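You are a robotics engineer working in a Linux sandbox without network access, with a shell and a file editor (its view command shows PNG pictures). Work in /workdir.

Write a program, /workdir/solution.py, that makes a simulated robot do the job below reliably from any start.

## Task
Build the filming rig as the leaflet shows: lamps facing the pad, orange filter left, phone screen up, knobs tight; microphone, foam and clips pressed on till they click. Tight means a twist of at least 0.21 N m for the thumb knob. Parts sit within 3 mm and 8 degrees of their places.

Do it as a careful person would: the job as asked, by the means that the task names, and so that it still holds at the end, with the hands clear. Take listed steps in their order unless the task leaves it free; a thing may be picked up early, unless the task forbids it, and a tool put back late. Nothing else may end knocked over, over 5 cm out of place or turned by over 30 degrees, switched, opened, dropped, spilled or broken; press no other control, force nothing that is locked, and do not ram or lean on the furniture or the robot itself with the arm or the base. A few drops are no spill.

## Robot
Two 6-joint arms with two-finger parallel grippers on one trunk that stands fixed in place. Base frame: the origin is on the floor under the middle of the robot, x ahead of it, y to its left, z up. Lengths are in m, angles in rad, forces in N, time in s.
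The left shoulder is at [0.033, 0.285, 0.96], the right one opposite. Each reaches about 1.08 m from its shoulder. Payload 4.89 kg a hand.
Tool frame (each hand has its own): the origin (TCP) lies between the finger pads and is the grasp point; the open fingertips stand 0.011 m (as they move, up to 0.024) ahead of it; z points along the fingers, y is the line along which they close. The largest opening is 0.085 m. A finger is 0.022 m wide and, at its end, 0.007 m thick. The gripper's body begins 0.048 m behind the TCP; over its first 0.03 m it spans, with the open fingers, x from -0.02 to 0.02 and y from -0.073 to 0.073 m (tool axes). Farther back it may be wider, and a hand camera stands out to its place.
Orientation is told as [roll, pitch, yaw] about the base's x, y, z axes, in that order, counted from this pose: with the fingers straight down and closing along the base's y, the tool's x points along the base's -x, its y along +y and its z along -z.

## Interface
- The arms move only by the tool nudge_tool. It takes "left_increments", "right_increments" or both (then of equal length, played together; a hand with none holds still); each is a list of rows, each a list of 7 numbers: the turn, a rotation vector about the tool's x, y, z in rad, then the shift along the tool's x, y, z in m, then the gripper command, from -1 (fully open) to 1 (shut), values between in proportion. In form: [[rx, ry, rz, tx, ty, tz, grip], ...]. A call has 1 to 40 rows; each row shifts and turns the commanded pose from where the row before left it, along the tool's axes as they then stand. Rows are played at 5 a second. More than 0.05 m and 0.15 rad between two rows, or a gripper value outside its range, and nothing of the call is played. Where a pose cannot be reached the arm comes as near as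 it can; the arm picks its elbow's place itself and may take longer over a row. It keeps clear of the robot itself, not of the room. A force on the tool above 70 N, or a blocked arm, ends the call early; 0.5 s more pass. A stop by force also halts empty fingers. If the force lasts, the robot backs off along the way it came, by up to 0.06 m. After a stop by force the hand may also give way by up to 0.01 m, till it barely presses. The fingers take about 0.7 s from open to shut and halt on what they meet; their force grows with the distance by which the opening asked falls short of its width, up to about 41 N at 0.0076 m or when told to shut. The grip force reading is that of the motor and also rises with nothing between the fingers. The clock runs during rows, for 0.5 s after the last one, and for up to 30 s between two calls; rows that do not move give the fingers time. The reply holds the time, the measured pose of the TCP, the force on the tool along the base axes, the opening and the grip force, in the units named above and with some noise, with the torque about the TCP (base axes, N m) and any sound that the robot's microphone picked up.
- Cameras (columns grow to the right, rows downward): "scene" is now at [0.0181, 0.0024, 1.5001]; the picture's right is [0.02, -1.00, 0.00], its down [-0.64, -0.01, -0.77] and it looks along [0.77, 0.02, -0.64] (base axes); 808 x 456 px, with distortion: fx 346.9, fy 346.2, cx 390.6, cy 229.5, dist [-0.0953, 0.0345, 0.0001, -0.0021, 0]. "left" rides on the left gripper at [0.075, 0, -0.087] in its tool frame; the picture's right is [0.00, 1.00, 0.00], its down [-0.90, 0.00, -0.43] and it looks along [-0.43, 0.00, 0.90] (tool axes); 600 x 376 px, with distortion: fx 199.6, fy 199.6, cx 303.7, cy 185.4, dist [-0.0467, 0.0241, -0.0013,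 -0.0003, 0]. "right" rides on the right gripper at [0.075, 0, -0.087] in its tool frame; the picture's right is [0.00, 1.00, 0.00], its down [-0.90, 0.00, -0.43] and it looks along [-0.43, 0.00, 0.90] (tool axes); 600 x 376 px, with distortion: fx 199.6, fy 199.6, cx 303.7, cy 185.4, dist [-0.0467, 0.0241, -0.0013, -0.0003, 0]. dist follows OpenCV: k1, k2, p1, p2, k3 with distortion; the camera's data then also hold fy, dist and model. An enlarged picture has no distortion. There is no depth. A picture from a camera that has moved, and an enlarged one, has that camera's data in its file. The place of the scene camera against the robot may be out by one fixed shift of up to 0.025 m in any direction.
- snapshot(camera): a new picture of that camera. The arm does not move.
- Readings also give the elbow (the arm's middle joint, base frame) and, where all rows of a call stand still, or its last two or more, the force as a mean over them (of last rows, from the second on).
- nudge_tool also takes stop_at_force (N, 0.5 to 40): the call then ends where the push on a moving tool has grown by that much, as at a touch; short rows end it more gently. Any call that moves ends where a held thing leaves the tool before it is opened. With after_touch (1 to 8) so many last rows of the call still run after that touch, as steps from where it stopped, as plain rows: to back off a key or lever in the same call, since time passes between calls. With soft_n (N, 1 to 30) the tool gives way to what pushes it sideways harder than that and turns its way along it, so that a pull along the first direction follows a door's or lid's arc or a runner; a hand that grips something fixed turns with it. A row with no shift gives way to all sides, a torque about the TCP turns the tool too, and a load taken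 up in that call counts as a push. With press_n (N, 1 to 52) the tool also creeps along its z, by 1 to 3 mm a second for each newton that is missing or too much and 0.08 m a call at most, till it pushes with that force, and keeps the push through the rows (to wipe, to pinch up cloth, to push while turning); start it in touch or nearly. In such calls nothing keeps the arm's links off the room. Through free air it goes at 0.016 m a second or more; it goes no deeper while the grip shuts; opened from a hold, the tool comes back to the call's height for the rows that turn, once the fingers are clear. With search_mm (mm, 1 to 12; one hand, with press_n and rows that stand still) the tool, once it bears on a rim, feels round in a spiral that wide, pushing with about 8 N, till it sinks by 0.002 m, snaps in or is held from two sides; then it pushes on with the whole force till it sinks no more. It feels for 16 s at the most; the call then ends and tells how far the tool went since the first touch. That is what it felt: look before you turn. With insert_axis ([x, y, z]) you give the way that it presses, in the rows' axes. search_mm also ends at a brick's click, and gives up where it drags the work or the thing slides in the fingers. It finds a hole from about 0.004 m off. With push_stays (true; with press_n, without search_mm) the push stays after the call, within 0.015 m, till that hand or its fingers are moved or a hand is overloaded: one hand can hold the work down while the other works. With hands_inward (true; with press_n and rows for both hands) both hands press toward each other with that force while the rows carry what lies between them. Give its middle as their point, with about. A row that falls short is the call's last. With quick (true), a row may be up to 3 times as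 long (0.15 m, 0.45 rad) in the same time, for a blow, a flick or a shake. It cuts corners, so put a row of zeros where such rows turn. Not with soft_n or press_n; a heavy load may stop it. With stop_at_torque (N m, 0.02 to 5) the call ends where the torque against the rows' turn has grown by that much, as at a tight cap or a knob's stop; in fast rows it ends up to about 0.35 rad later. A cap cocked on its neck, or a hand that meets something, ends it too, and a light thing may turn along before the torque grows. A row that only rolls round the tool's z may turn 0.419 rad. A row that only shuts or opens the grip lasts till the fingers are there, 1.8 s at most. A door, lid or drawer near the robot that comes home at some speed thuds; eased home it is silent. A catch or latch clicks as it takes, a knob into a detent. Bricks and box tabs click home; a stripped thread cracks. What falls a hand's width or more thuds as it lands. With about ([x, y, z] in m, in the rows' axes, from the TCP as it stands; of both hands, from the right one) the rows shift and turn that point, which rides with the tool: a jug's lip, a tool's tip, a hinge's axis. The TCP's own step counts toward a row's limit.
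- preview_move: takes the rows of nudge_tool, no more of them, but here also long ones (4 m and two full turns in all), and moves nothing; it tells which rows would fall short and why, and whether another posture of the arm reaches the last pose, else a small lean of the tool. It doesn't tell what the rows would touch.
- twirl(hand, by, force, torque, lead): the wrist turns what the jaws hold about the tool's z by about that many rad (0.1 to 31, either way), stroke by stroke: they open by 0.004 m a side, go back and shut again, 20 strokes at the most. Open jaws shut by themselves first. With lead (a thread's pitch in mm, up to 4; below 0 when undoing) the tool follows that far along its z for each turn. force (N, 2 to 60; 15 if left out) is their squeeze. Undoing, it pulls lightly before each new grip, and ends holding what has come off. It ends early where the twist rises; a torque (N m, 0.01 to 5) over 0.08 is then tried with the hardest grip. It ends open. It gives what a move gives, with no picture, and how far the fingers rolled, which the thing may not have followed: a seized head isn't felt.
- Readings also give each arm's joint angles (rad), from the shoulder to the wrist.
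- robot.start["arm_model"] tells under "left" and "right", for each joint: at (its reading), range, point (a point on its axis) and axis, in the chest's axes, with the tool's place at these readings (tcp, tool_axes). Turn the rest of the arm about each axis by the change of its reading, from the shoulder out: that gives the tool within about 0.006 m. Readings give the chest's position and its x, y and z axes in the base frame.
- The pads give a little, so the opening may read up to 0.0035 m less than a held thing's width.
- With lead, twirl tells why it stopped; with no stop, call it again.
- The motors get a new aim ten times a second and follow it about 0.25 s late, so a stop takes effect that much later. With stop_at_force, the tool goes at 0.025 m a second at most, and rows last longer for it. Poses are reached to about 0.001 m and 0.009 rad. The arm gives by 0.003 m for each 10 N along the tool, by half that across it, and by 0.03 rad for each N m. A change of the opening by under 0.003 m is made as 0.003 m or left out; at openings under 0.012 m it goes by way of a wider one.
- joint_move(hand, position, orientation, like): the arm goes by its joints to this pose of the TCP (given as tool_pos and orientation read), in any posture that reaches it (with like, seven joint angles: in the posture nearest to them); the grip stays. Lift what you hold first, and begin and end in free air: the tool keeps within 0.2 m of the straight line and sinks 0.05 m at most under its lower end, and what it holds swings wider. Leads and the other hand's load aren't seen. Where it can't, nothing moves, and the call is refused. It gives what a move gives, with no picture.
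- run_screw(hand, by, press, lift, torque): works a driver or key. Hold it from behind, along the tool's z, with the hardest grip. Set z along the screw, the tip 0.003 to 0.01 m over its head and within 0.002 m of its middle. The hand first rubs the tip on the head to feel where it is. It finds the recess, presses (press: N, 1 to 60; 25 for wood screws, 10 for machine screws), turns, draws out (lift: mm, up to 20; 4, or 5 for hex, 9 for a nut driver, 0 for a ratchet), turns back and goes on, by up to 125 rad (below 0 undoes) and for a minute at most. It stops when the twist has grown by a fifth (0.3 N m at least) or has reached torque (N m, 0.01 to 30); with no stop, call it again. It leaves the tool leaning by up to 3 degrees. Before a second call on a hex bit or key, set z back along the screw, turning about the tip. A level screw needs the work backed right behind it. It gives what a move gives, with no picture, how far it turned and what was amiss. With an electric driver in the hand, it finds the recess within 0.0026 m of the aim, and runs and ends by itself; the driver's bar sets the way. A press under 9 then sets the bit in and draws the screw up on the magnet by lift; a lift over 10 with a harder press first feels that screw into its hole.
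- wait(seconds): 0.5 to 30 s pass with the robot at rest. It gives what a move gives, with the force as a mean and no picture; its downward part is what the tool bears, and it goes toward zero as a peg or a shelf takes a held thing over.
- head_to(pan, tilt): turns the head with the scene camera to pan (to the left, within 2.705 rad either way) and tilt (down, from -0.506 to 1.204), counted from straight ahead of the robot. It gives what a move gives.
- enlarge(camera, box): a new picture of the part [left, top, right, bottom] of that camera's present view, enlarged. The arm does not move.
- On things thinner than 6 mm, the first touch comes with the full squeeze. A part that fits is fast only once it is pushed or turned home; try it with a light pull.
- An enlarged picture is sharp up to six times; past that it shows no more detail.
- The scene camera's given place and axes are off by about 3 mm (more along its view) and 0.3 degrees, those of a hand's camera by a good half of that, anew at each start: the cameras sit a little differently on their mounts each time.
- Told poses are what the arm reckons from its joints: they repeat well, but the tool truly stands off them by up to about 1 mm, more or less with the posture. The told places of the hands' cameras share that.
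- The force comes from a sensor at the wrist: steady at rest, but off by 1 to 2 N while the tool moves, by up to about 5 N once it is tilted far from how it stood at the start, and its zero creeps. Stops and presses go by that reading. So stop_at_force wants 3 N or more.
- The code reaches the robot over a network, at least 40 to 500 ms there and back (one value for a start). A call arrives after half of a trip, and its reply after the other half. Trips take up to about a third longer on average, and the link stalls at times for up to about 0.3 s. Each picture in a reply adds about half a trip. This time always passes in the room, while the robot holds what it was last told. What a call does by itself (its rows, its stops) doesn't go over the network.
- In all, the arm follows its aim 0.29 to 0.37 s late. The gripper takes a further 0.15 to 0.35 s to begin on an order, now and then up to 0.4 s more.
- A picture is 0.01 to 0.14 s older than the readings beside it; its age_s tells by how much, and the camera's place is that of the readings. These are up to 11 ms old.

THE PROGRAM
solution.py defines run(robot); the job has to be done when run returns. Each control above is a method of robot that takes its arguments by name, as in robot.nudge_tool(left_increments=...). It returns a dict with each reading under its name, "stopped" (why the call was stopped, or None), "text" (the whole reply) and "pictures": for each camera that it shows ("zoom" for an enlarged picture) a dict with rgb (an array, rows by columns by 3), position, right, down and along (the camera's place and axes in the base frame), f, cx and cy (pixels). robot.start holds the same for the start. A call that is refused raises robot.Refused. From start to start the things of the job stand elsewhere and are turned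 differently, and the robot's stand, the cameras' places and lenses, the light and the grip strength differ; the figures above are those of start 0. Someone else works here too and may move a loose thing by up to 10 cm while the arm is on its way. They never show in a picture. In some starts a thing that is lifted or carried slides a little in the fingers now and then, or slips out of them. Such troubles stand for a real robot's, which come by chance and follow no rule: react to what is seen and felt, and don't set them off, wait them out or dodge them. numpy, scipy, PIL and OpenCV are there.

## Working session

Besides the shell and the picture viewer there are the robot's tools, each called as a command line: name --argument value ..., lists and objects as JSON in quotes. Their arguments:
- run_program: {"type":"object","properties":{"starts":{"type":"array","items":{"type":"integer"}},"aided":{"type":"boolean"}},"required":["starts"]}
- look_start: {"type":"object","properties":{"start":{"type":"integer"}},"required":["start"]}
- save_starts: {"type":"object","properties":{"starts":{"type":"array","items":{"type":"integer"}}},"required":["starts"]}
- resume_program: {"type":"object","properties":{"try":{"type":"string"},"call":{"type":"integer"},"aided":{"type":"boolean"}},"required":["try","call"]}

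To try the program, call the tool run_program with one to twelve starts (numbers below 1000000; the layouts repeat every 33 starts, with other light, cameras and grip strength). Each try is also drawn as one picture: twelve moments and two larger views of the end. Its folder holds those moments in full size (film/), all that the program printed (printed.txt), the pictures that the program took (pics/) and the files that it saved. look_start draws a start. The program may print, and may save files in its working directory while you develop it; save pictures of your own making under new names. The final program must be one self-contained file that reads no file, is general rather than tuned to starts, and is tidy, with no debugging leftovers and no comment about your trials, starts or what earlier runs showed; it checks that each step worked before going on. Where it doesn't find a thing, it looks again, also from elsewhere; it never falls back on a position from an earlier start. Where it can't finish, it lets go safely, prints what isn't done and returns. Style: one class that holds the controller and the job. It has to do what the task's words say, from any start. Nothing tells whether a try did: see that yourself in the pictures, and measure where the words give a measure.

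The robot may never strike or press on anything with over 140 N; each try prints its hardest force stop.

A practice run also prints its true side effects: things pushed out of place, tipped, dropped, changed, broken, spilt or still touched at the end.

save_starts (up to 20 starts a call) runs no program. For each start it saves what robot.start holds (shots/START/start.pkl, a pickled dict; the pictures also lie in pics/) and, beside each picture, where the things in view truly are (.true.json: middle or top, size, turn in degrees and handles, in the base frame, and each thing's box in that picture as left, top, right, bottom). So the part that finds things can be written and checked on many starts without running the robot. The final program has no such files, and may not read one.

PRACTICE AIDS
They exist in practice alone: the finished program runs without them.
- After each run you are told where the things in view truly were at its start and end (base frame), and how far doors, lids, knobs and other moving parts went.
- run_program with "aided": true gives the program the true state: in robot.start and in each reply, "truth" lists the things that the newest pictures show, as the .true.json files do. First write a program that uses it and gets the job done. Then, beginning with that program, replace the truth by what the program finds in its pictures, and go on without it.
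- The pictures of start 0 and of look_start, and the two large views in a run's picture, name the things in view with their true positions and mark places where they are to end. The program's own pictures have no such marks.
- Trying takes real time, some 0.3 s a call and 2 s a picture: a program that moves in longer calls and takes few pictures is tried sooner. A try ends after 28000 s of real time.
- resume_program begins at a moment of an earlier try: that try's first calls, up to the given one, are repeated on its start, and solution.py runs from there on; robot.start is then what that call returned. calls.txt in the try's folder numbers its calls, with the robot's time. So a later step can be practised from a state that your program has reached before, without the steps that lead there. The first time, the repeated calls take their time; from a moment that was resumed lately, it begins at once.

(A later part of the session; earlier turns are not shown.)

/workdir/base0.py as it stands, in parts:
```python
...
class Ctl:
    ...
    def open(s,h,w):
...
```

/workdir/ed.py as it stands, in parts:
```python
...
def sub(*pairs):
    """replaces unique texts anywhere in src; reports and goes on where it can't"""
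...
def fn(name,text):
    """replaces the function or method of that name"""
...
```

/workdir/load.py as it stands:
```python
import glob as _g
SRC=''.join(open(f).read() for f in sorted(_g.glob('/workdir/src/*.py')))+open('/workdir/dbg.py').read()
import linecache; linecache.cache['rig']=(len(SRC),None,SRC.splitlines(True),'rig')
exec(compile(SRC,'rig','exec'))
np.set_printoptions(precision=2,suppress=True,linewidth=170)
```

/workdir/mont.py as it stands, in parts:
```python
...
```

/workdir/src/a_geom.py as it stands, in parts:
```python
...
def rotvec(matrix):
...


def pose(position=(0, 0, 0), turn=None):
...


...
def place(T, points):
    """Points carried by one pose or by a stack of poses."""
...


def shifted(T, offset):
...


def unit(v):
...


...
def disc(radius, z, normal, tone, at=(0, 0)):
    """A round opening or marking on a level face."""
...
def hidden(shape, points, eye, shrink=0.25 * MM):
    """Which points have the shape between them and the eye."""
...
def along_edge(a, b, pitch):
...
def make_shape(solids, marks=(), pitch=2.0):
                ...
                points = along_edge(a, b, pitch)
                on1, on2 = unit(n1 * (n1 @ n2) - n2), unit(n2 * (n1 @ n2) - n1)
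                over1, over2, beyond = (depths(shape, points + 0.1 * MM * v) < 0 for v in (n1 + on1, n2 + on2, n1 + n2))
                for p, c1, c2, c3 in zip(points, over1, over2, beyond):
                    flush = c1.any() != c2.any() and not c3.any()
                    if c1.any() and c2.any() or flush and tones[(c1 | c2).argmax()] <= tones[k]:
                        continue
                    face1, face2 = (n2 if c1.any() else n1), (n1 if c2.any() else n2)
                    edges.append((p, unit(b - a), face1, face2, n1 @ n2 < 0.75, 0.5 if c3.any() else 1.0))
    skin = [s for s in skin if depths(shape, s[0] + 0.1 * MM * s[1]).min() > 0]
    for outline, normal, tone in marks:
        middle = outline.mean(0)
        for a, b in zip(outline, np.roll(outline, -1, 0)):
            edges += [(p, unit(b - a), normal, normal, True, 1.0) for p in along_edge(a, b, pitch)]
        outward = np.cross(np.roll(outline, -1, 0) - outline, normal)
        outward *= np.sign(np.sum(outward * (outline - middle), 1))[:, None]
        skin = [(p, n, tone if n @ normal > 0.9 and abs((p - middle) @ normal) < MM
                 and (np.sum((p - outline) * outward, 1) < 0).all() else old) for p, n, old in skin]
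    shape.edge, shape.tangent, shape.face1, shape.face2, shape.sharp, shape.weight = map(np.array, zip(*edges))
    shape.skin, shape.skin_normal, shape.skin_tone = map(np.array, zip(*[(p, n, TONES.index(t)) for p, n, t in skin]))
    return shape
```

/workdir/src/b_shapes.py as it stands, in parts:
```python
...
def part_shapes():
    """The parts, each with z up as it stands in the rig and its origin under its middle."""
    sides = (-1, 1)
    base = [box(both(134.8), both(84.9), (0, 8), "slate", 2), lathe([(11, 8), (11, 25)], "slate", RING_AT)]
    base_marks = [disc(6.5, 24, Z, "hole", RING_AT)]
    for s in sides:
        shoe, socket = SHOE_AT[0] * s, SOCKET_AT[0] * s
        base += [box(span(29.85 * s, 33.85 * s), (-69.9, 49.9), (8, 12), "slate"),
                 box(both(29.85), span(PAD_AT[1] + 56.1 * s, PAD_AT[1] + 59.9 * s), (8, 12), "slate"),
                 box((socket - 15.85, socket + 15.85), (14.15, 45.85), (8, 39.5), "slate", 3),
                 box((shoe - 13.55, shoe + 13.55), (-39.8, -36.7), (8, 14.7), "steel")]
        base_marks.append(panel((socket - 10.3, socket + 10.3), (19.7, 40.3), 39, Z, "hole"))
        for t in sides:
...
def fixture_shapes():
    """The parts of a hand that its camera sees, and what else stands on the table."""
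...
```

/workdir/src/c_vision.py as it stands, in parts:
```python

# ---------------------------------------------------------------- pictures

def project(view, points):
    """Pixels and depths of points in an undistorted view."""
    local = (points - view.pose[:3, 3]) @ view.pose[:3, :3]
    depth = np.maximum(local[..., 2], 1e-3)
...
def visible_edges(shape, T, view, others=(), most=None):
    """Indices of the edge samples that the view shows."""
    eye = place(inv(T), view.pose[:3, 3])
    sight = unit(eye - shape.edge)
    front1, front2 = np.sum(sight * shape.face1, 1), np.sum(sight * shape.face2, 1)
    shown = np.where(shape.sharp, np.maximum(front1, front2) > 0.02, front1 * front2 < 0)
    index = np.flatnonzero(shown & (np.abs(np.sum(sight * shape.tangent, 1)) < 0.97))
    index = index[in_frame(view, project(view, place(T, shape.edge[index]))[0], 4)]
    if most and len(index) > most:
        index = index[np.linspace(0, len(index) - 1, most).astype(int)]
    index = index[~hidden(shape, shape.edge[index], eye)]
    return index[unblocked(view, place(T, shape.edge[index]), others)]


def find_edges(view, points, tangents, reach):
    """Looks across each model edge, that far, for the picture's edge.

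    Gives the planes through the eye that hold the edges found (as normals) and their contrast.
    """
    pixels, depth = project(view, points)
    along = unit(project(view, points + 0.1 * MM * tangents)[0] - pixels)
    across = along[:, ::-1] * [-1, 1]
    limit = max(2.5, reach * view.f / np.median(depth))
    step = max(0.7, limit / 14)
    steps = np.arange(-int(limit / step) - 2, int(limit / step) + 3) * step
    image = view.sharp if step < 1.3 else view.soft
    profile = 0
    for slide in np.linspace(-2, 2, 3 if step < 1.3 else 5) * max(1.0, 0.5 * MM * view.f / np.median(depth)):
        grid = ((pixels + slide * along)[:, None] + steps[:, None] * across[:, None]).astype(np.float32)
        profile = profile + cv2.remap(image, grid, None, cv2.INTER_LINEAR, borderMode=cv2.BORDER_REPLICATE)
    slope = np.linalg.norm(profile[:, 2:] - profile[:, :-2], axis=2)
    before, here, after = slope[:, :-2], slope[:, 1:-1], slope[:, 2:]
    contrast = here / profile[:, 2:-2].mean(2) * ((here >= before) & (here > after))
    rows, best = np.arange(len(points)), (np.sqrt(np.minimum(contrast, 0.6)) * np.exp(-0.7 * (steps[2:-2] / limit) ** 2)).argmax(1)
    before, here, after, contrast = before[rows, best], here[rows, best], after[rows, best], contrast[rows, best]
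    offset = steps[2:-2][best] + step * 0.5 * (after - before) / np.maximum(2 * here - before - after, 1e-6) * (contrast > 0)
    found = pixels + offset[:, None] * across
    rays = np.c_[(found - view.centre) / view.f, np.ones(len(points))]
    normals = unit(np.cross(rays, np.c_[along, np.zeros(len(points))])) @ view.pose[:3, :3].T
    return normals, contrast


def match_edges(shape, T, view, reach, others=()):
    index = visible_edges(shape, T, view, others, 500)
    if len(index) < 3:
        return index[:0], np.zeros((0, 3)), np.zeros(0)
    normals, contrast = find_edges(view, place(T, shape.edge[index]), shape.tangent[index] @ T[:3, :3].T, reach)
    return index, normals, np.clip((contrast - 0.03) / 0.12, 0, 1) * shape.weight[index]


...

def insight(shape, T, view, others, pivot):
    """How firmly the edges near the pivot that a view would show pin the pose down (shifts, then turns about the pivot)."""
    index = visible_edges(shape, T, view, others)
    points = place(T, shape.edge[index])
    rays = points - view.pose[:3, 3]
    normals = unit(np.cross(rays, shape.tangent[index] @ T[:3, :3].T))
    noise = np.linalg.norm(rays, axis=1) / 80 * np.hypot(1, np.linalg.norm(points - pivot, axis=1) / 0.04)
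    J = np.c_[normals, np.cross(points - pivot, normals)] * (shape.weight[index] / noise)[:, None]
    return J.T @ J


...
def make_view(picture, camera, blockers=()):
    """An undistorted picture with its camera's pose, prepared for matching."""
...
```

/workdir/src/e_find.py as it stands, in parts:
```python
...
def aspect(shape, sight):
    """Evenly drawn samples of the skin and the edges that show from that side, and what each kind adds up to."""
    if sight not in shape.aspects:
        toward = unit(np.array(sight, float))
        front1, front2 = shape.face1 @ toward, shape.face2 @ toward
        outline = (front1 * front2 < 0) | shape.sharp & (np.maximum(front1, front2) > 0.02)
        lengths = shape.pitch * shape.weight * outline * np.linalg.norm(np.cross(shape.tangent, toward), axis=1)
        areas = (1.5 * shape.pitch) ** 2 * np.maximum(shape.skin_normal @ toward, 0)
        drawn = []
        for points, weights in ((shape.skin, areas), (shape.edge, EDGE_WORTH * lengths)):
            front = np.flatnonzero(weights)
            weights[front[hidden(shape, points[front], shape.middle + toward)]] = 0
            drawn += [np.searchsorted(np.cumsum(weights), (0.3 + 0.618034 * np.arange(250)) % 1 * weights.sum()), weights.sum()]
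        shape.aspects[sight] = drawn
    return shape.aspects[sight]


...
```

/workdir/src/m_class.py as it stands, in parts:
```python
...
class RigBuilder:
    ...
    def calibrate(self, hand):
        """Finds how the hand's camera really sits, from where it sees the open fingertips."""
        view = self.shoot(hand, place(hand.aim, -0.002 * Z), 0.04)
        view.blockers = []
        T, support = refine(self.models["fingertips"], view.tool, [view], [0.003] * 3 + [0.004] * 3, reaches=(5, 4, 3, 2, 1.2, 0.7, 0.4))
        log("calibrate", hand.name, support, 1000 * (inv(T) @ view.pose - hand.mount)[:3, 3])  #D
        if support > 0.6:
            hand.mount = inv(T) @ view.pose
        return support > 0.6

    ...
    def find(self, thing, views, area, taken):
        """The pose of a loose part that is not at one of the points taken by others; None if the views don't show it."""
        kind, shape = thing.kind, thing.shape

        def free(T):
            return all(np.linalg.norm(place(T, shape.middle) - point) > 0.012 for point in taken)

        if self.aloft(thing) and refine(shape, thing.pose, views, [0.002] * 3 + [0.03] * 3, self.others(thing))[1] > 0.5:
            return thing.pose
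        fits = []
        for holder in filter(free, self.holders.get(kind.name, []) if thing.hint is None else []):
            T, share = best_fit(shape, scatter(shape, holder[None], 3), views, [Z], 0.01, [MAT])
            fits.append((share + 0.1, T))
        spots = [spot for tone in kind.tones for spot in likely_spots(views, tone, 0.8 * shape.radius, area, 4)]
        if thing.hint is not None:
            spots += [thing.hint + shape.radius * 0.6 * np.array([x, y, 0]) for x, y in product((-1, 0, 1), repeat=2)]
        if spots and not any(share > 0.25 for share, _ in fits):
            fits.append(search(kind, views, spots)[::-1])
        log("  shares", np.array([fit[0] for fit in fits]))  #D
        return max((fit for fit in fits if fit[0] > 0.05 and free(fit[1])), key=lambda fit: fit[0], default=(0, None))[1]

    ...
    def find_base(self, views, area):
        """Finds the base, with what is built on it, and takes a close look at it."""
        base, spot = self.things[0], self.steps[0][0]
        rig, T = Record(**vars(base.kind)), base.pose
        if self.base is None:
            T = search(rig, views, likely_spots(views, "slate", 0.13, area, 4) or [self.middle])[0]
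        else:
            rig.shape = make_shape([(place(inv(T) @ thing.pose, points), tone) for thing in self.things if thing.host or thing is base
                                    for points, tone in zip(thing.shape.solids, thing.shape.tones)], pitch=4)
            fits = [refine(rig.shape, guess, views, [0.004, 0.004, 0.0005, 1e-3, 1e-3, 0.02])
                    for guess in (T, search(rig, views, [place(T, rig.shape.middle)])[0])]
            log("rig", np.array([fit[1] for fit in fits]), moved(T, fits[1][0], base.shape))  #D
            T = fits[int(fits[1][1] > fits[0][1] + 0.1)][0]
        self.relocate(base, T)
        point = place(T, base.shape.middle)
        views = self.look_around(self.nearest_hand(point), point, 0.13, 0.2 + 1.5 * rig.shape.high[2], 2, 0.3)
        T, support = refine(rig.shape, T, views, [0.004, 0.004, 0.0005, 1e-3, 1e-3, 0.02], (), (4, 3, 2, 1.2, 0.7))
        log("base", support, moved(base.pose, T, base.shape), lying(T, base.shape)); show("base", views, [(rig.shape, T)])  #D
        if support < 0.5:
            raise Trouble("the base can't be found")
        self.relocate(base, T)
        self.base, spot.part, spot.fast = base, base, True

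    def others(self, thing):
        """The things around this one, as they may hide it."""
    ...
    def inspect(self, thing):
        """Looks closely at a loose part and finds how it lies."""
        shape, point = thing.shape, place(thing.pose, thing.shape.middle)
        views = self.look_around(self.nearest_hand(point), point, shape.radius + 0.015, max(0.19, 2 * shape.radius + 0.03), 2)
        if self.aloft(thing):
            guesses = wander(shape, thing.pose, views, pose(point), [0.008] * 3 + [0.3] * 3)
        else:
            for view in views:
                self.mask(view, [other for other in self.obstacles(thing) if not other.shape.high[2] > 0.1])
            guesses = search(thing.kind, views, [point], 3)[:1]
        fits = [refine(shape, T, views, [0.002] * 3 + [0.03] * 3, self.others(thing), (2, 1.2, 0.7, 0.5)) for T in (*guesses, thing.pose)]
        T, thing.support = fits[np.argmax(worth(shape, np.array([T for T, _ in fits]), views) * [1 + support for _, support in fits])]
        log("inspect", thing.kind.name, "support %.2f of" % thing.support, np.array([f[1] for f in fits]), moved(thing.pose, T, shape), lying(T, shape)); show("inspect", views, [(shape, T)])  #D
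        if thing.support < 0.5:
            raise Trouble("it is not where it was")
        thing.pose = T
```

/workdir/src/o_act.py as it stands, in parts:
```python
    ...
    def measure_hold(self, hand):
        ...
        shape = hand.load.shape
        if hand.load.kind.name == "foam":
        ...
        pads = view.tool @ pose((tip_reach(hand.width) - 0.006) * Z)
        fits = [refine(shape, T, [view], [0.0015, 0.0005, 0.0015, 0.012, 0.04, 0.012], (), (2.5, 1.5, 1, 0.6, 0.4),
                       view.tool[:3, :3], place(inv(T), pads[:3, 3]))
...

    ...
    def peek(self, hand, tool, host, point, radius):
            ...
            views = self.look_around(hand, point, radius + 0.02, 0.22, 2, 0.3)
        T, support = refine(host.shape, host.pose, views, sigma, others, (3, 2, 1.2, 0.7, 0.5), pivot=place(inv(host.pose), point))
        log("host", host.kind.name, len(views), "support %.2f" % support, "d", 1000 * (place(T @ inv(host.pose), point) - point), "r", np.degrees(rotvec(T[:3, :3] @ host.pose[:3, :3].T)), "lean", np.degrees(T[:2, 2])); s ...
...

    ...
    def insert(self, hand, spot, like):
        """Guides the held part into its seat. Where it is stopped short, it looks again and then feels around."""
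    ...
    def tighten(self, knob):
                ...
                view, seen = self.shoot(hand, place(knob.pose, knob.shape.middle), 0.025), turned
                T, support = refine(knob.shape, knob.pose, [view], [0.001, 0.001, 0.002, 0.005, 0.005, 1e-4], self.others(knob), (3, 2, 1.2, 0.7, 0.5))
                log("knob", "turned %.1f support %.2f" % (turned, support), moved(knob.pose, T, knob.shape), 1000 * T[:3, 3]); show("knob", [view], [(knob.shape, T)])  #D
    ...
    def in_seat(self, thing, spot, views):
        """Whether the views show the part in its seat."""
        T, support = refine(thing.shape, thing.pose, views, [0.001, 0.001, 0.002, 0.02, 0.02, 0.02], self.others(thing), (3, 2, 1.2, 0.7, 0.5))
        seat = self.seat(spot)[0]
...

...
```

View /workdir/tmp/m.jpg

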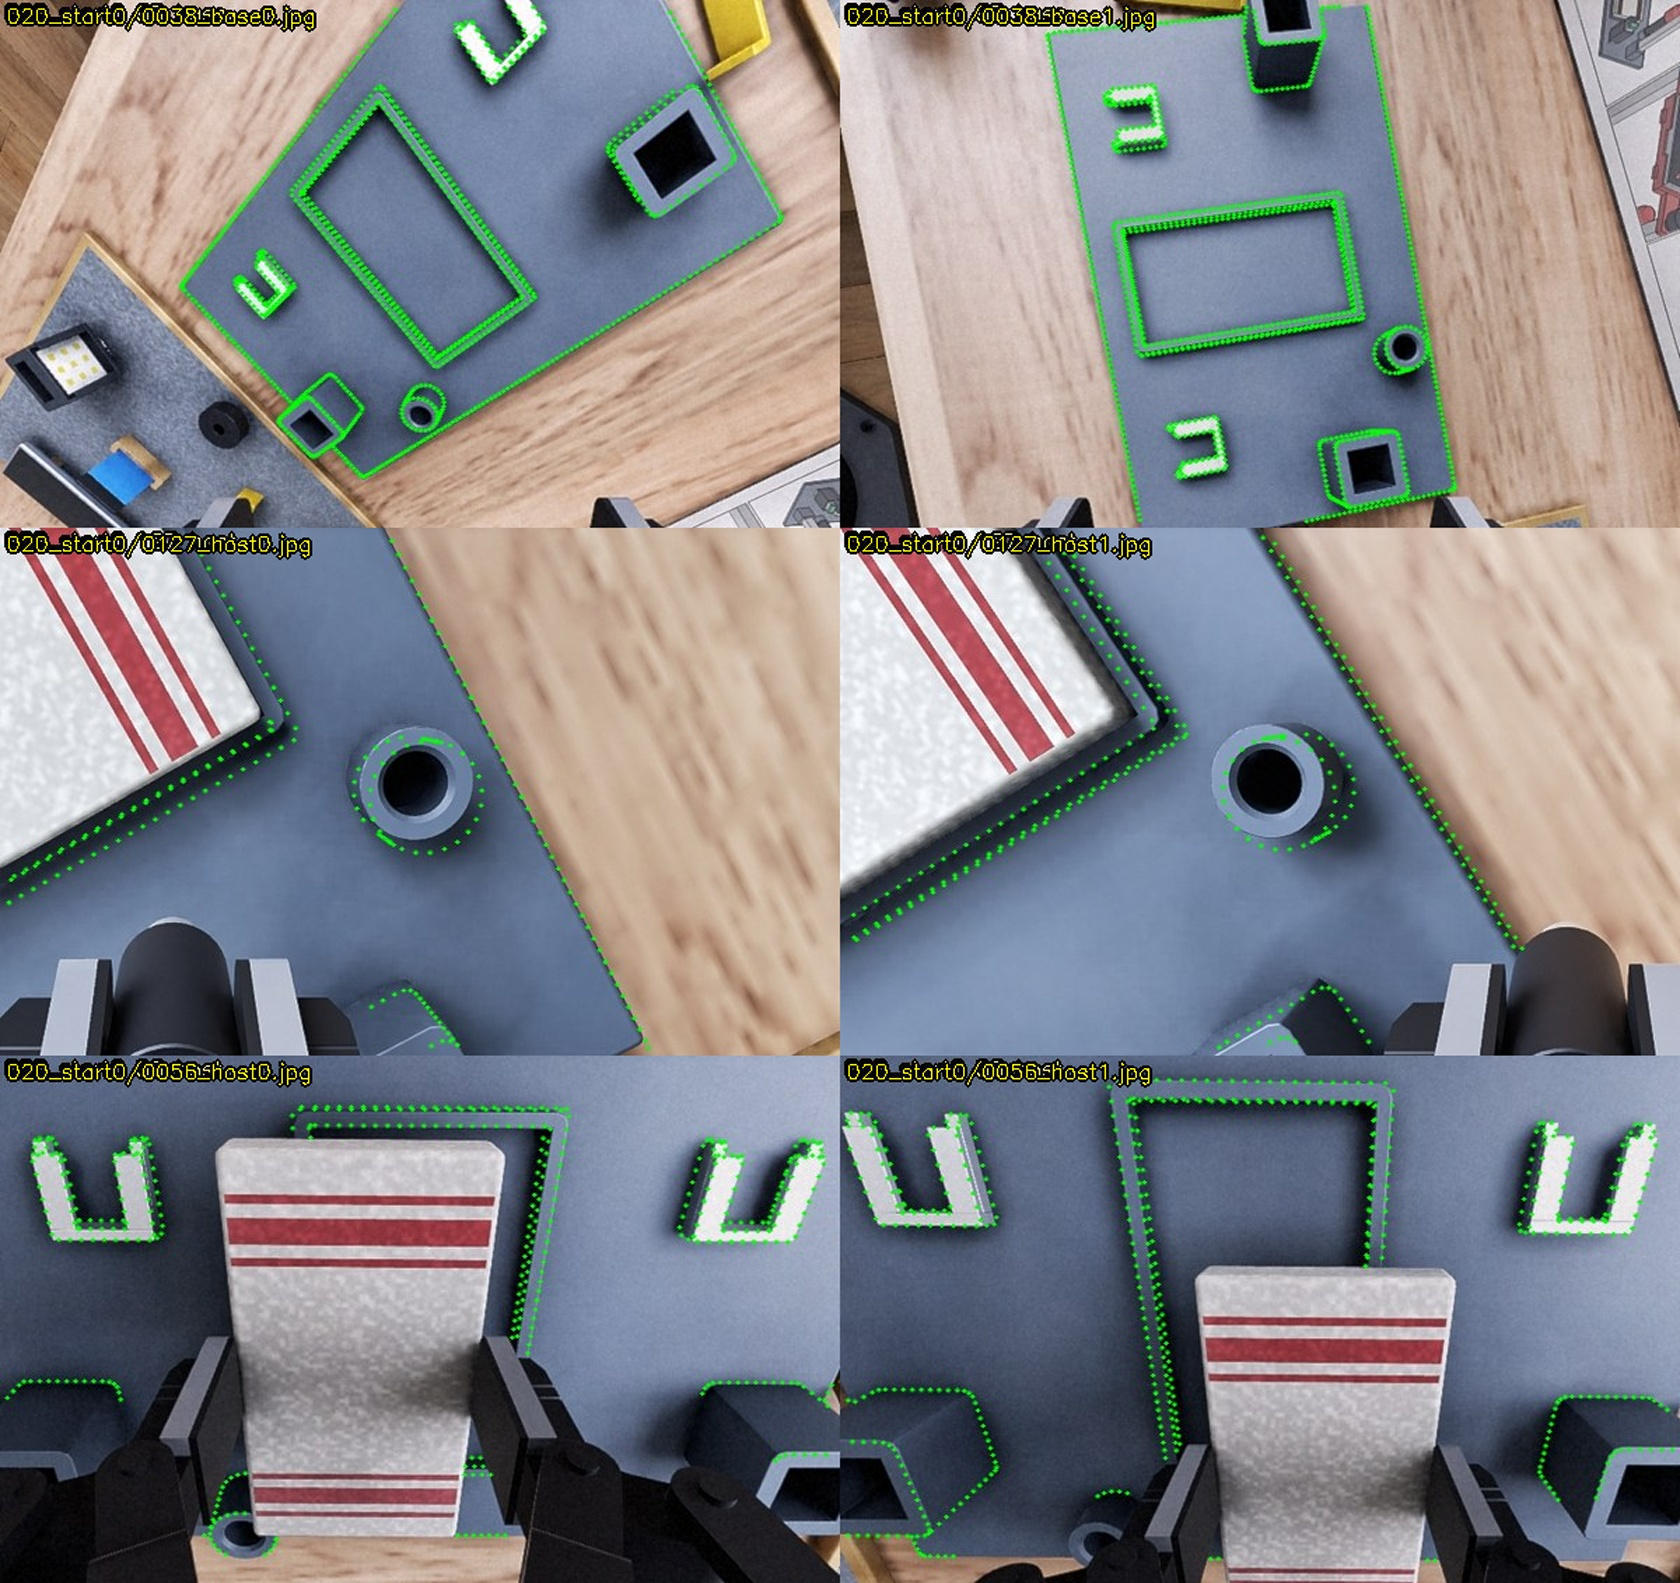

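```bash
cd /workdir && cp -r src src_bak_020 && cat ed.py && cat > tmp/rec.py <<'EOF'
"""recorded overlay views with their kinds"""
import sys; sys.path.insert(0,'/workdir')
from dev import *
import re
SH=part_shapes(); FX=fixture_shapes()
def kind_of(s):
    for k in sorted(SH,key=len,reverse=True):
        if k in s: return k
def records(run,tags):
    out=[]; held=None; hand=None
    for l in open(f'/workdir/logs/{run}.log'):
        m=re.match(r'\s*(\d+)\s+\d+ +(\w+) (.*)',l)
        if not m: continue
        n,tag,rest=int(m[1]),m[2],m[3]
        if tag=='PLAN': held=kind_of(rest[:16])
        if tag=='play': hand=rest.split()[0]
        t={'RESULT':'result'}.get(tag,tag)
        if t in tags:
            f=f'/workdir/runs/{run}/ov/{n:04d}_{t}.pkl'
            k='base' if t=='base' else held if t=='hold' else kind_of(rest[:16])
            if os.path.exists(f): out.append(Record(n=n,tag=t,kind=k,held=held,file=f,hand=hand,line=rest,run=run))
    return out
def views_of(r):
    vs,Ts=pickle.load(open(r.file,'rb')); out=[]
    for v in vs:
        bl=list(zip([FX['finger'],FX['finger'],FX['palm'],SH.get(r.held)],v['blockers']))
        w=make_view(dict(rgb=cv2.imdecode(v['rgb'],1),f=v['f'],cx=v['centre'][0]+.5,cy=v['centre'][1]+.5),v['pose'],bl); w.tool=v['tool']; out.append(w)
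    return out,Ts
EOF
cat > tmp/prof.py <<'EOF'
from rec import *
ims=[]
for run,n in (('020_start0',127),('020_start3',None),('020_start26',None),('020_start7',None),('020_start2',None),('020_start1',None)):
    r=[r for r in records(run,['host']) if r.held=='microphone'][0]
    V,T=views_of(r); v=V[0]
    c=project(v,place(T[0],np.array([*RING_AT,25])*MM))[0].astype(int)
    im=v.rgb[max(c[1]-70,0):c[1]+70,max(c[0]-90,0):c[0]+90,::-1]
    ims.append(cv2.resize(im,(180*3,140*3),interpolation=cv2.INTER_NEAREST))
cv2.imwrite('/workdir/tmp/m.png',np.vstack([np.hstack(ims[:3]),np.hstack(ims[3:])]))
EOF
cd tmp && OMP_NUM_THREADS=1 python prof.py
```

```text
import re,glob
def _where(test):
    hits=[p for p in sorted(glob.glob('/workdir/src/*.py')) if test(open(p).read())]
    return hits[0] if len(hits)==1 else None
def sub(*pairs):
    """replaces unique texts anywhere in src; reports and goes on where it can't"""
    for a,b in zip(pairs[::2],pairs[1::2]):
        p=_where(lambda s:a in s)
        if not p or open(p).read().count(a)!=1: print('!! NOT REPLACED:',a[:150]); continue
        s=open(p).read(); open(p,'w').write(s.replace(a,b))
def fn(name,text):
    """replaces the function or method of that name"""
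    pat=r'(?m)^( *)def '+name+r'\('; p=_where(lambda s:re.search(pat,s))
    if not p: print('!! NO FUNCTION',name); return
    s=open(p).read(); m=re.search(pat,s)
    e=re.search(r'\n\n+(?= {0,%d}\S)'%len(m[1]),s[m.end():])
    end=m.end()+e.start() if e else len(s.rstrip('\n'))
    open(p,'w').write(s[:m.start()]+text.strip('\n')+s[end:] if text.strip() else s[:m.start()]+s[end:].lstrip('\n'))
```

View /workdir/tmp/m.png

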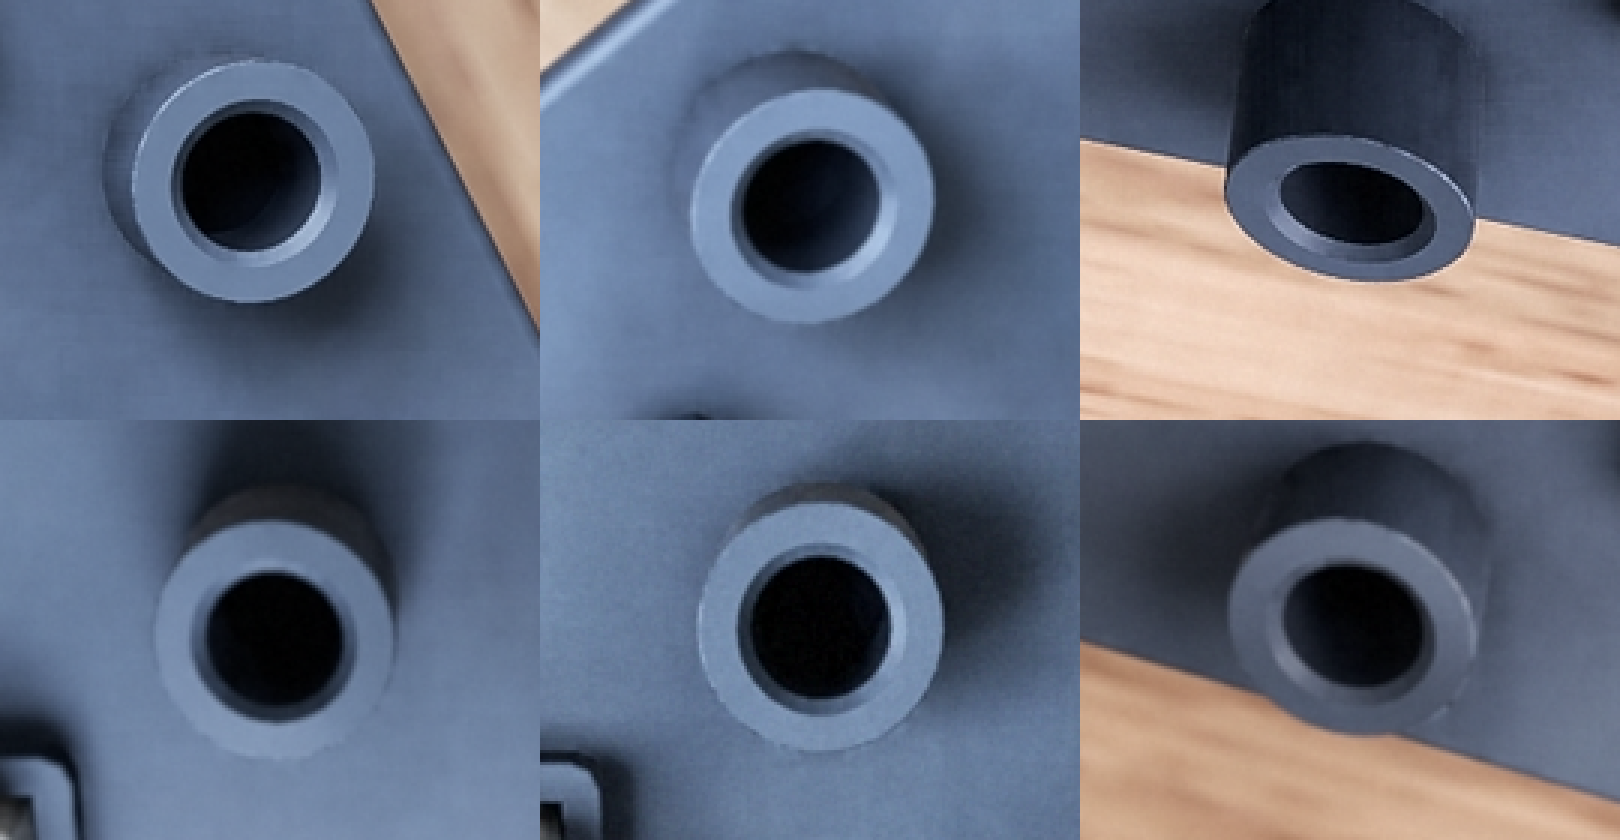

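```bash
cd /workdir && cat > tmp/e.py <<'EOF'
import sys; sys.path.insert(0,'/workdir')
from ed import *
fn('find_edges','''
def edge_profiles(shape, T, view, reach, others):
    """Looks across each model edge that the view shows, that far, for sharp edges in the picture; soft shadows count little.

    Gives the edges' points, their directions across, and for each step of one grain that way an edge's strength and exact offset.
    """
    index = visible_edges(shape, T, view, others, 400)
    if len(index) < 3:
        return []
    points, tangents = place(T, shape.edge[index]), shape.tangent[index] @ T[:3, :3].T
    normals, (pixels, depth) = unit(np.cross(points - view.pose[:3, 3], tangents)), project(view, points)
    grain = depth / view.f
    across, along = (project(view, points + grain[:, None] * way)[0] - pixels for way in (normals, tangents))
    count = int(reach / np.median(grain)) + 10
    steps = np.arange(-count, count + 1)
    grid = pixels[:, None] + steps[:, None] * across[:, None]
    levels = sum(cv2.remap(view.sharp, (grid + slide * unit(along)[:, None]).astype(np.float32), None, cv2.INTER_LINEAR,
                           borderMode=cv2.BORDER_REPLICATE)
                 for slide in np.linspace(-1, 1, 4) * max(2, 0.8 * MM / np.median(grain)))
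    change = np.gradient(levels, axis=1)
    slope = np.linalg.norm(change, axis=2)
    contrast = (slope - np.linalg.norm(cv2.GaussianBlur(change, (17, 1), 4), axis=2)) / levels.mean(2)
    before, after = np.roll(slope, 1, 1), np.roll(slope, -1, 1)
    strength = np.sqrt(np.clip((contrast - KEEN0) / KEEN1, 0, 1)) * ((slope >= before) & (slope > after) & (np.abs(steps) < count - 3))
    offset = steps + 0.5 * (after - before) / np.maximum(2 * slope - before - after, 1e-3)
    return [Record(points=points, normals=normals, grain=grain, weight=shape.weight[index], strength=strength,
                   offset=offset * grain[:, None])]
''')
fn('match_edges','''
def moved_by(T, move, pivot):
    """The pose after a shift and a turn about the pivot, given as six numbers."""
    return pose(pivot + move[:3], rot(move[3:])) @ shifted(T, -pivot)


def vote(profiles, pivot, spread):
    """The move that brings most model edges onto edges of the pictures; the spread's columns span the likely moves."""
    random, best = np.random.default_rng(3), np.zeros((1, 6))
    for blur, scale, tries, count in ((0.7 * MM, 1.2, 2000, 12), (0.45 * MM, 0.35, 100, 5), (0.3 * MM, 0.12, 100, 1)):
        moves = np.vstack([best, np.repeat(best, tries, 0) + scale * random.normal(size=(tries * len(best), 6))])
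        scores = -0.006 * sum(p.weight.sum() for p in profiles) * np.sum(moves ** 2, 1)
        for p in profiles:
            width, size = max(blur / np.median(p.grain), 0.8), p.strength.shape[1]
            fits = np.minimum(2.5 * width * cv2.GaussianBlur(p.strength, (2 * int(3 * width) + 1, 1), width), 1)
            J = np.c_[p.normals, np.cross(p.points - pivot, p.normals)] @ spread / p.grain[:, None]
            cells = np.clip(moves.astype(np.float32) @ J.T.astype(np.float32) + size / 2, 0, size - 1).astype(np.int32)
            scores += fits.take(cells + size * np.arange(len(J), dtype=np.int32)) @ p.weight.astype(np.float32)
        best = moves[np.argsort(-scores)[:count]]
    return spread @ best[0]
''')
fn('refine','''
def refine(shape, T, views, sigma, others=(), axes=np.eye(3), pivot=None):
    """Fits the pose to the edges in the views; sigma is its freedom (three shifts, three turns about the pivot, in axes).

    Gives the pose and the share of the model's edges that the pictures confirm.
    """
    prior, pivot = T, shape.middle if pivot is None else pivot
    spread = np.kron(np.eye(2), axes) * sigma
    stiffness = np.linalg.inv(spread @ spread.T)
    for number, reach in enumerate((3 * max(sigma[:3]), 1.2 * MM, 0.7 * MM, 0.5 * MM)):
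        profiles = [p for view in views for p in edge_profiles(shape, T, view, reach, others)]
        if sum(len(p.points) for p in profiles) < 8:
            return T, 0.0
        if not number:
            T = moved_by(T, vote(profiles, place(T, pivot), spread), place(T, pivot))
            continue
        for p in profiles:
            picks = (p.strength * np.exp(-0.7 * (p.offset / np.maximum(reach, 2 * p.grain[:, None])) ** 2)).argmax(1)
            p.offset, p.strength = (values[np.arange(len(picks)), picks] for values in (p.offset, p.strength))
        points, normals, grain, weight, strength, offset = map(np.concatenate, zip(*[vars(p).values() for p in profiles]))
        middle, noise, move = place(T, pivot), np.hypot(0.15 * MM, 0.5 * grain), np.zeros(6)
        J = np.c_[normals, np.cross(points - middle, normals)]
        drift = np.r_[middle - place(prior, pivot), rotvec(T[:3, :3] @ prior[:3, :3].T)]
        for _ in range(4):
            trust = weight * strength / (1 + ((offset - J @ move) / np.maximum(0.4 * reach, noise)) ** 2) ** 2 / (4 * noise) ** 2
            move = np.linalg.solve(J.T @ (J * trust[:, None]) + stiffness, J.T @ (trust * offset) - stiffness @ drift)
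        T = moved_by(T, move, middle)
    return T, np.sum(weight * strength * (np.abs(offset - J @ move) < 3 * noise)) / weight.sum()
''')
sub('''    index = index[~hidden(shape, shape.edge[index], eye)]''','''    index = index[~hidden(shape, shape.probe[index], eye)]''',
'''edges.append((p, unit(b - a), face1, face2, n1 @ n2 < 0.75, 0.5 if c3.any() else 1.0))''','''edges.append((p, p, unit(b - a), face1, face2, n1 @ n2 < 0.75, 0.5 if c3.any() else 1.0))''',
'''            edges += [(p, unit(b - a), normal, normal, True, 1.0) for p in along_edge(a, b, pitch)]''',
'''            edges += [(p, p + 1.5 * MM * normal, unit(b - a), normal, normal, True, 1.0) for p in along_edge(a, b, pitch)]''',
'''    shape.edge, shape.tangent, shape.face1,''','''    shape.edge, shape.probe, shape.tangent, shape.face1,''',
'''abs((p - middle) @ normal) < MM''','''abs((p - middle) @ normal) < 2 * MM''',
'''((shape.skin, areas), (shape.edge, EDGE_WORTH * lengths))''','''((shape.skin, areas), (shape.probe, EDGE_WORTH * lengths))''',
'''base_marks = [disc(6.5, 24, Z, "hole", RING_AT)]''','''base_marks = [disc(7.8, 25, Z, "slate", RING_AT), disc(6.4, 23.6, Z, "hole", RING_AT)]''',
'''[0.003] * 3 + [0.004] * 3, reaches=(5, 4, 3, 2, 1.2, 0.7, 0.4))''','''[0.0025] * 3 + [0.004] * 3)''',
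''', (), (4, 3, 2, 1.2, 0.7))''',''')''',
''', self.others(thing), (2, 1.2, 0.7, 0.5)) for T''',''', self.others(thing)) for T''',
''', (), (2.5, 1.5, 1, 0.6, 0.4),''',''', (),''',
'''others, (3, 2, 1.2, 0.7, 0.5), pivot''','''others, pivot''',
'''self.others(knob), (3, 2, 1.2, 0.7, 0.5))''','''self.others(knob))''',
'''self.others(thing), (3, 2, 1.2, 0.7, 0.5))''','''self.others(thing))''',
'''# ---------------------------------------------------------------- pictures
''','''# ---------------------------------------------------------------- pictures

KEEN0, KEEN1 = 0.004, 0.03

''')
EOF
python tmp/e.py; grep -n "view.soft\|\.soft" src/*.py
cat > tmp/basetest.py <<'EOF'
from rec import *
rnd=np.random.default_rng(0); ims=[]
for run in sys.argv[1:]:
    R=[r for r in records(run,['host','base']) if r.kind=='base']
    T0=views_of(R[0])[1][0]; print(run)
    for r in R[:16]:
        if r.tag=='base' and r is not R[0]: continue
        V,T=views_of(r); T=T[0]
        # pivot: what the first view looks at
        pt={'pad':(*PAD_AT,12),'microphone':(*RING_AT,25)}.get(r.held)
        if pt is None and r.tag=='host':
            c=[np.array(p)*MM for s in(-1,1) for p in ([(s*85,-50,10)] if r.held=='lamp' else [(s*110,30,39)])]
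            pt=min(c,key=lambda p:np.linalg.norm(project(V[0],place(T,p))[0]-[300,188]))/MM
        pt=np.array(pt if pt is not None else (0,0,10))*MM
        oth=[(SH['pad'],T@pose((0,-.01,.009)))] if r.held not in(None,'pad') else []
        out=[]; t=time.time()
        for k in range(4):
            G=shifted(T0,rnd.normal(size=3)*[.0015,.0015,.001]*(k>0))
            F,s=refine(SH['base'],G,V,[.002,.002,.001,.006,.006,.01],oth,pivot=pt); out.append([*1000*(place(F,pt)-place(T0,pt)),s])
        out=np.array(out)
        print(' ',r.n,r.hand,r.held,'old',(1000*(place(T,pt)-place(T0,pt))).round(1),'new',out[0].round(2),'spread',np.ptp(out,axis=0).round(1),'rot',np.degrees(rotvec(F[:3,:3]@T0[:3,:3].T)),'%.2fs'%((time.time()-t)/4))
EOF
cd tmp && OMP_NUM_THREADS=1 python basetest.py 020_start0 020_start26 020_start3 020_start2
```

```text
src/e_find.py:90:    warmth = sampled(views, [np.log(view.soft[..., 0] / view.soft[..., 2]) for view in views], place(poses, np.vstack([wood, other])))
020_start0
  38 left None old [0. 0. 0.] new [-0.18  0.03  0.52  0.84] spread [0.2 0.2 0.8 0. ] rot [-0.14 -0.02  0.04] 0.05s
  56 left pad old [1.4 0.1 0.7] new [1.35 0.14 0.71 0.89] spread [0. 0. 0. 0.] rot [-0.07  0.02 -0.01] 0.04s
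  127 right microphone old [-0.8 -1.4  0.5] new [-1.33  2.07  1.44  0.86] spread [0.2 0.3 1.1 0.1] rot [ 0.04  0.04 -0.29] 0.05s
  140 right microphone old [-1.6 -0.9  1.2] new [-1.55  2.09  1.11  0.86] spread [0.1 0.4 1.8 0.1] rot [ 0.11 -0.04  0.22] 0.05s
  226 right microphone old [-1.5 -1.   1.9] new [-1.64  2.02  0.3   0.86] spread [0.2 0.1 1.1 0. ] rot [0.03 0.05 0.06] 0.05s
020_start26
  38 left None old [0. 0. 0.] new [0.02 0.11 0.48 0.89] spread [0.1 0.1 0.2 0. ] rot [ 0.02 -0.03 -0.01] 0.05s
  142 left pad old [ 0.9 -0.3  0.9] new [ 1.68 -0.13  0.86  0.84] spread [0.1 0.1 0.2 0. ] rot [-0.03  0.04  0.01] 0.04s
  170 right microphone old [ 1.8 -1.9  0.5] new [ 1.8  -1.92  0.66  0.89] spread [0.1 0.1 0.1 0. ] rot [ 0.03 -0.14  0.11] 0.05s
  182 right microphone old [ 2.  -2.   0.5] new [ 2.07 -1.97  0.7   0.9 ] spread [0.8 0.4 0.9 0.1] rot [ 0.02 -0.11  0.09] 0.05s
  472 left lamp old [ 0.4 -1.9  1.1] new [ 2.52 -1.8   1.08  0.71] spread [0.  0.1 0.1 0. ] rot [-0.09 -0.07  0.05] 0.04s
  541 left lamp old [ 0.8 -3.3  0.7] new [ 0.57 -0.28  0.53  0.88] spread [0.  0.1 0.2 0. ] rot [-0.   -0.06  0.04] 0.04s
  556 left lamp old [ 0.7 -2.9  0.8] new [ 0.58 -0.42  0.74  0.91] spread [0.1 0.  0.2 0. ] rot [-0.01 -0.04  0.07] 0.03s
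020_start3
  38 left None old [0. 0. 0.] new [ 0.05  0.08 -0.09  0.91] spread [0.1 0.1 0.6 0. ] rot [-0.15  0.04 -0.05] 0.05s
  55 left pad old [ 0.3 -0.1  0.1] new [ 0.32 -0.09  0.08  0.94] spread [0.1 0.  0.4 0. ] rot [ 0.08  0.03 -0.06] 0.04s
  68 left pad old [ 0.  -0.   0.3] new [0.03 0.05 0.24 0.93] spread [0.  0.1 0.2 0. ] rot [0.16 0.01 0.02] 0.04s
  109 right microphone old [-0.5  1.4 -0.2] new [-0.62  1.51 -0.02  0.88] spread [0.1 0.2 0.7 0. ] rot [0.01 0.06 0.28] 0.06s
  122 right microphone old [-0.8  1.7  0.1] new [-0.78  1.65 -0.1   0.87] spread [0.1 0.1 0.5 0. ] rot [-0.09 -0.01  0.38] 0.06s
  267 left lamp old [-0.5  0.2  0.5] new [-0.48  0.2   0.52  0.9 ] spread [0.1 0.  0.3 0. ] rot [ 0.21 -0.13 -0.14] 0.04s
  298 right lamp old [0.3 1.8 0.8] new [0.32 1.73 0.54 0.71] spread [0.4 0.3 1.  0. ] rot [0.01 0.05 0.14] 0.04s
020_start2
  38 left None old [0. 0. 0.] new [-0.05  0.06  0.04  0.91] spread [0.  0.2 0.7 0. ] rot [ 0.01 -0.01  0.03] 0.05s
  57 left pad old [-2.   1.6 -0.1] new [-2.15  1.58 -0.22  0.88] spread [0.1 0.1 0.1 0. ] rot [-0.01  0.03  0.04] 0.04s
  67 left pad old [-2.1  1.5 -0.4] new [-1.75  1.49 -0.27  0.88] spread [0.3 0.1 0.2 0. ] rot [ 0.06  0.05 -0.  ] 0.04s
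  127 right microphone old [-2.1  1.4 -0. ] new [-2.14  1.04 -0.12  0.89] spread [0.1 0.2 0.5 0. ] rot [0.09 0.07 0.38] 0.06s
  140 right microphone old [-1.9  1.5  0.3] new [-2.2   0.95 -0.14  0.88] spread [0.4 0.5 1.4 0. ] rot [0.16 0.21 0.16] 0.06s
  199 left lamp old [-1.5  0.   0.2] new [-1.43 -0.06  0.01  0.82] spread [0.  0.  0.1 0. ] rot [-0.02 -0.08  0.02] 0.04s
  231 left lamp old [-0.1  1.9 -0.3] new [-0.08  1.89 -0.31  0.78] spread [0.  0.  0.1 0. ] rot [-0.    0.07  0.04] 0.04s
  382 left upright old [-1.6  0.4  0.2] new [-1.59 -0.36 -0.38  0.79] spread [0.  0.1 0.4 0. ] rot [ 0.03  0.04 -0.01] 0.05s
  451 right upright old [-0.3  0.3 -0.3] new [-0.37  0.31 -0.1   0.84] spread [0.  0.1 0.3 0. ] rot [-0.1  -0.05  0.05] 0.04s
```

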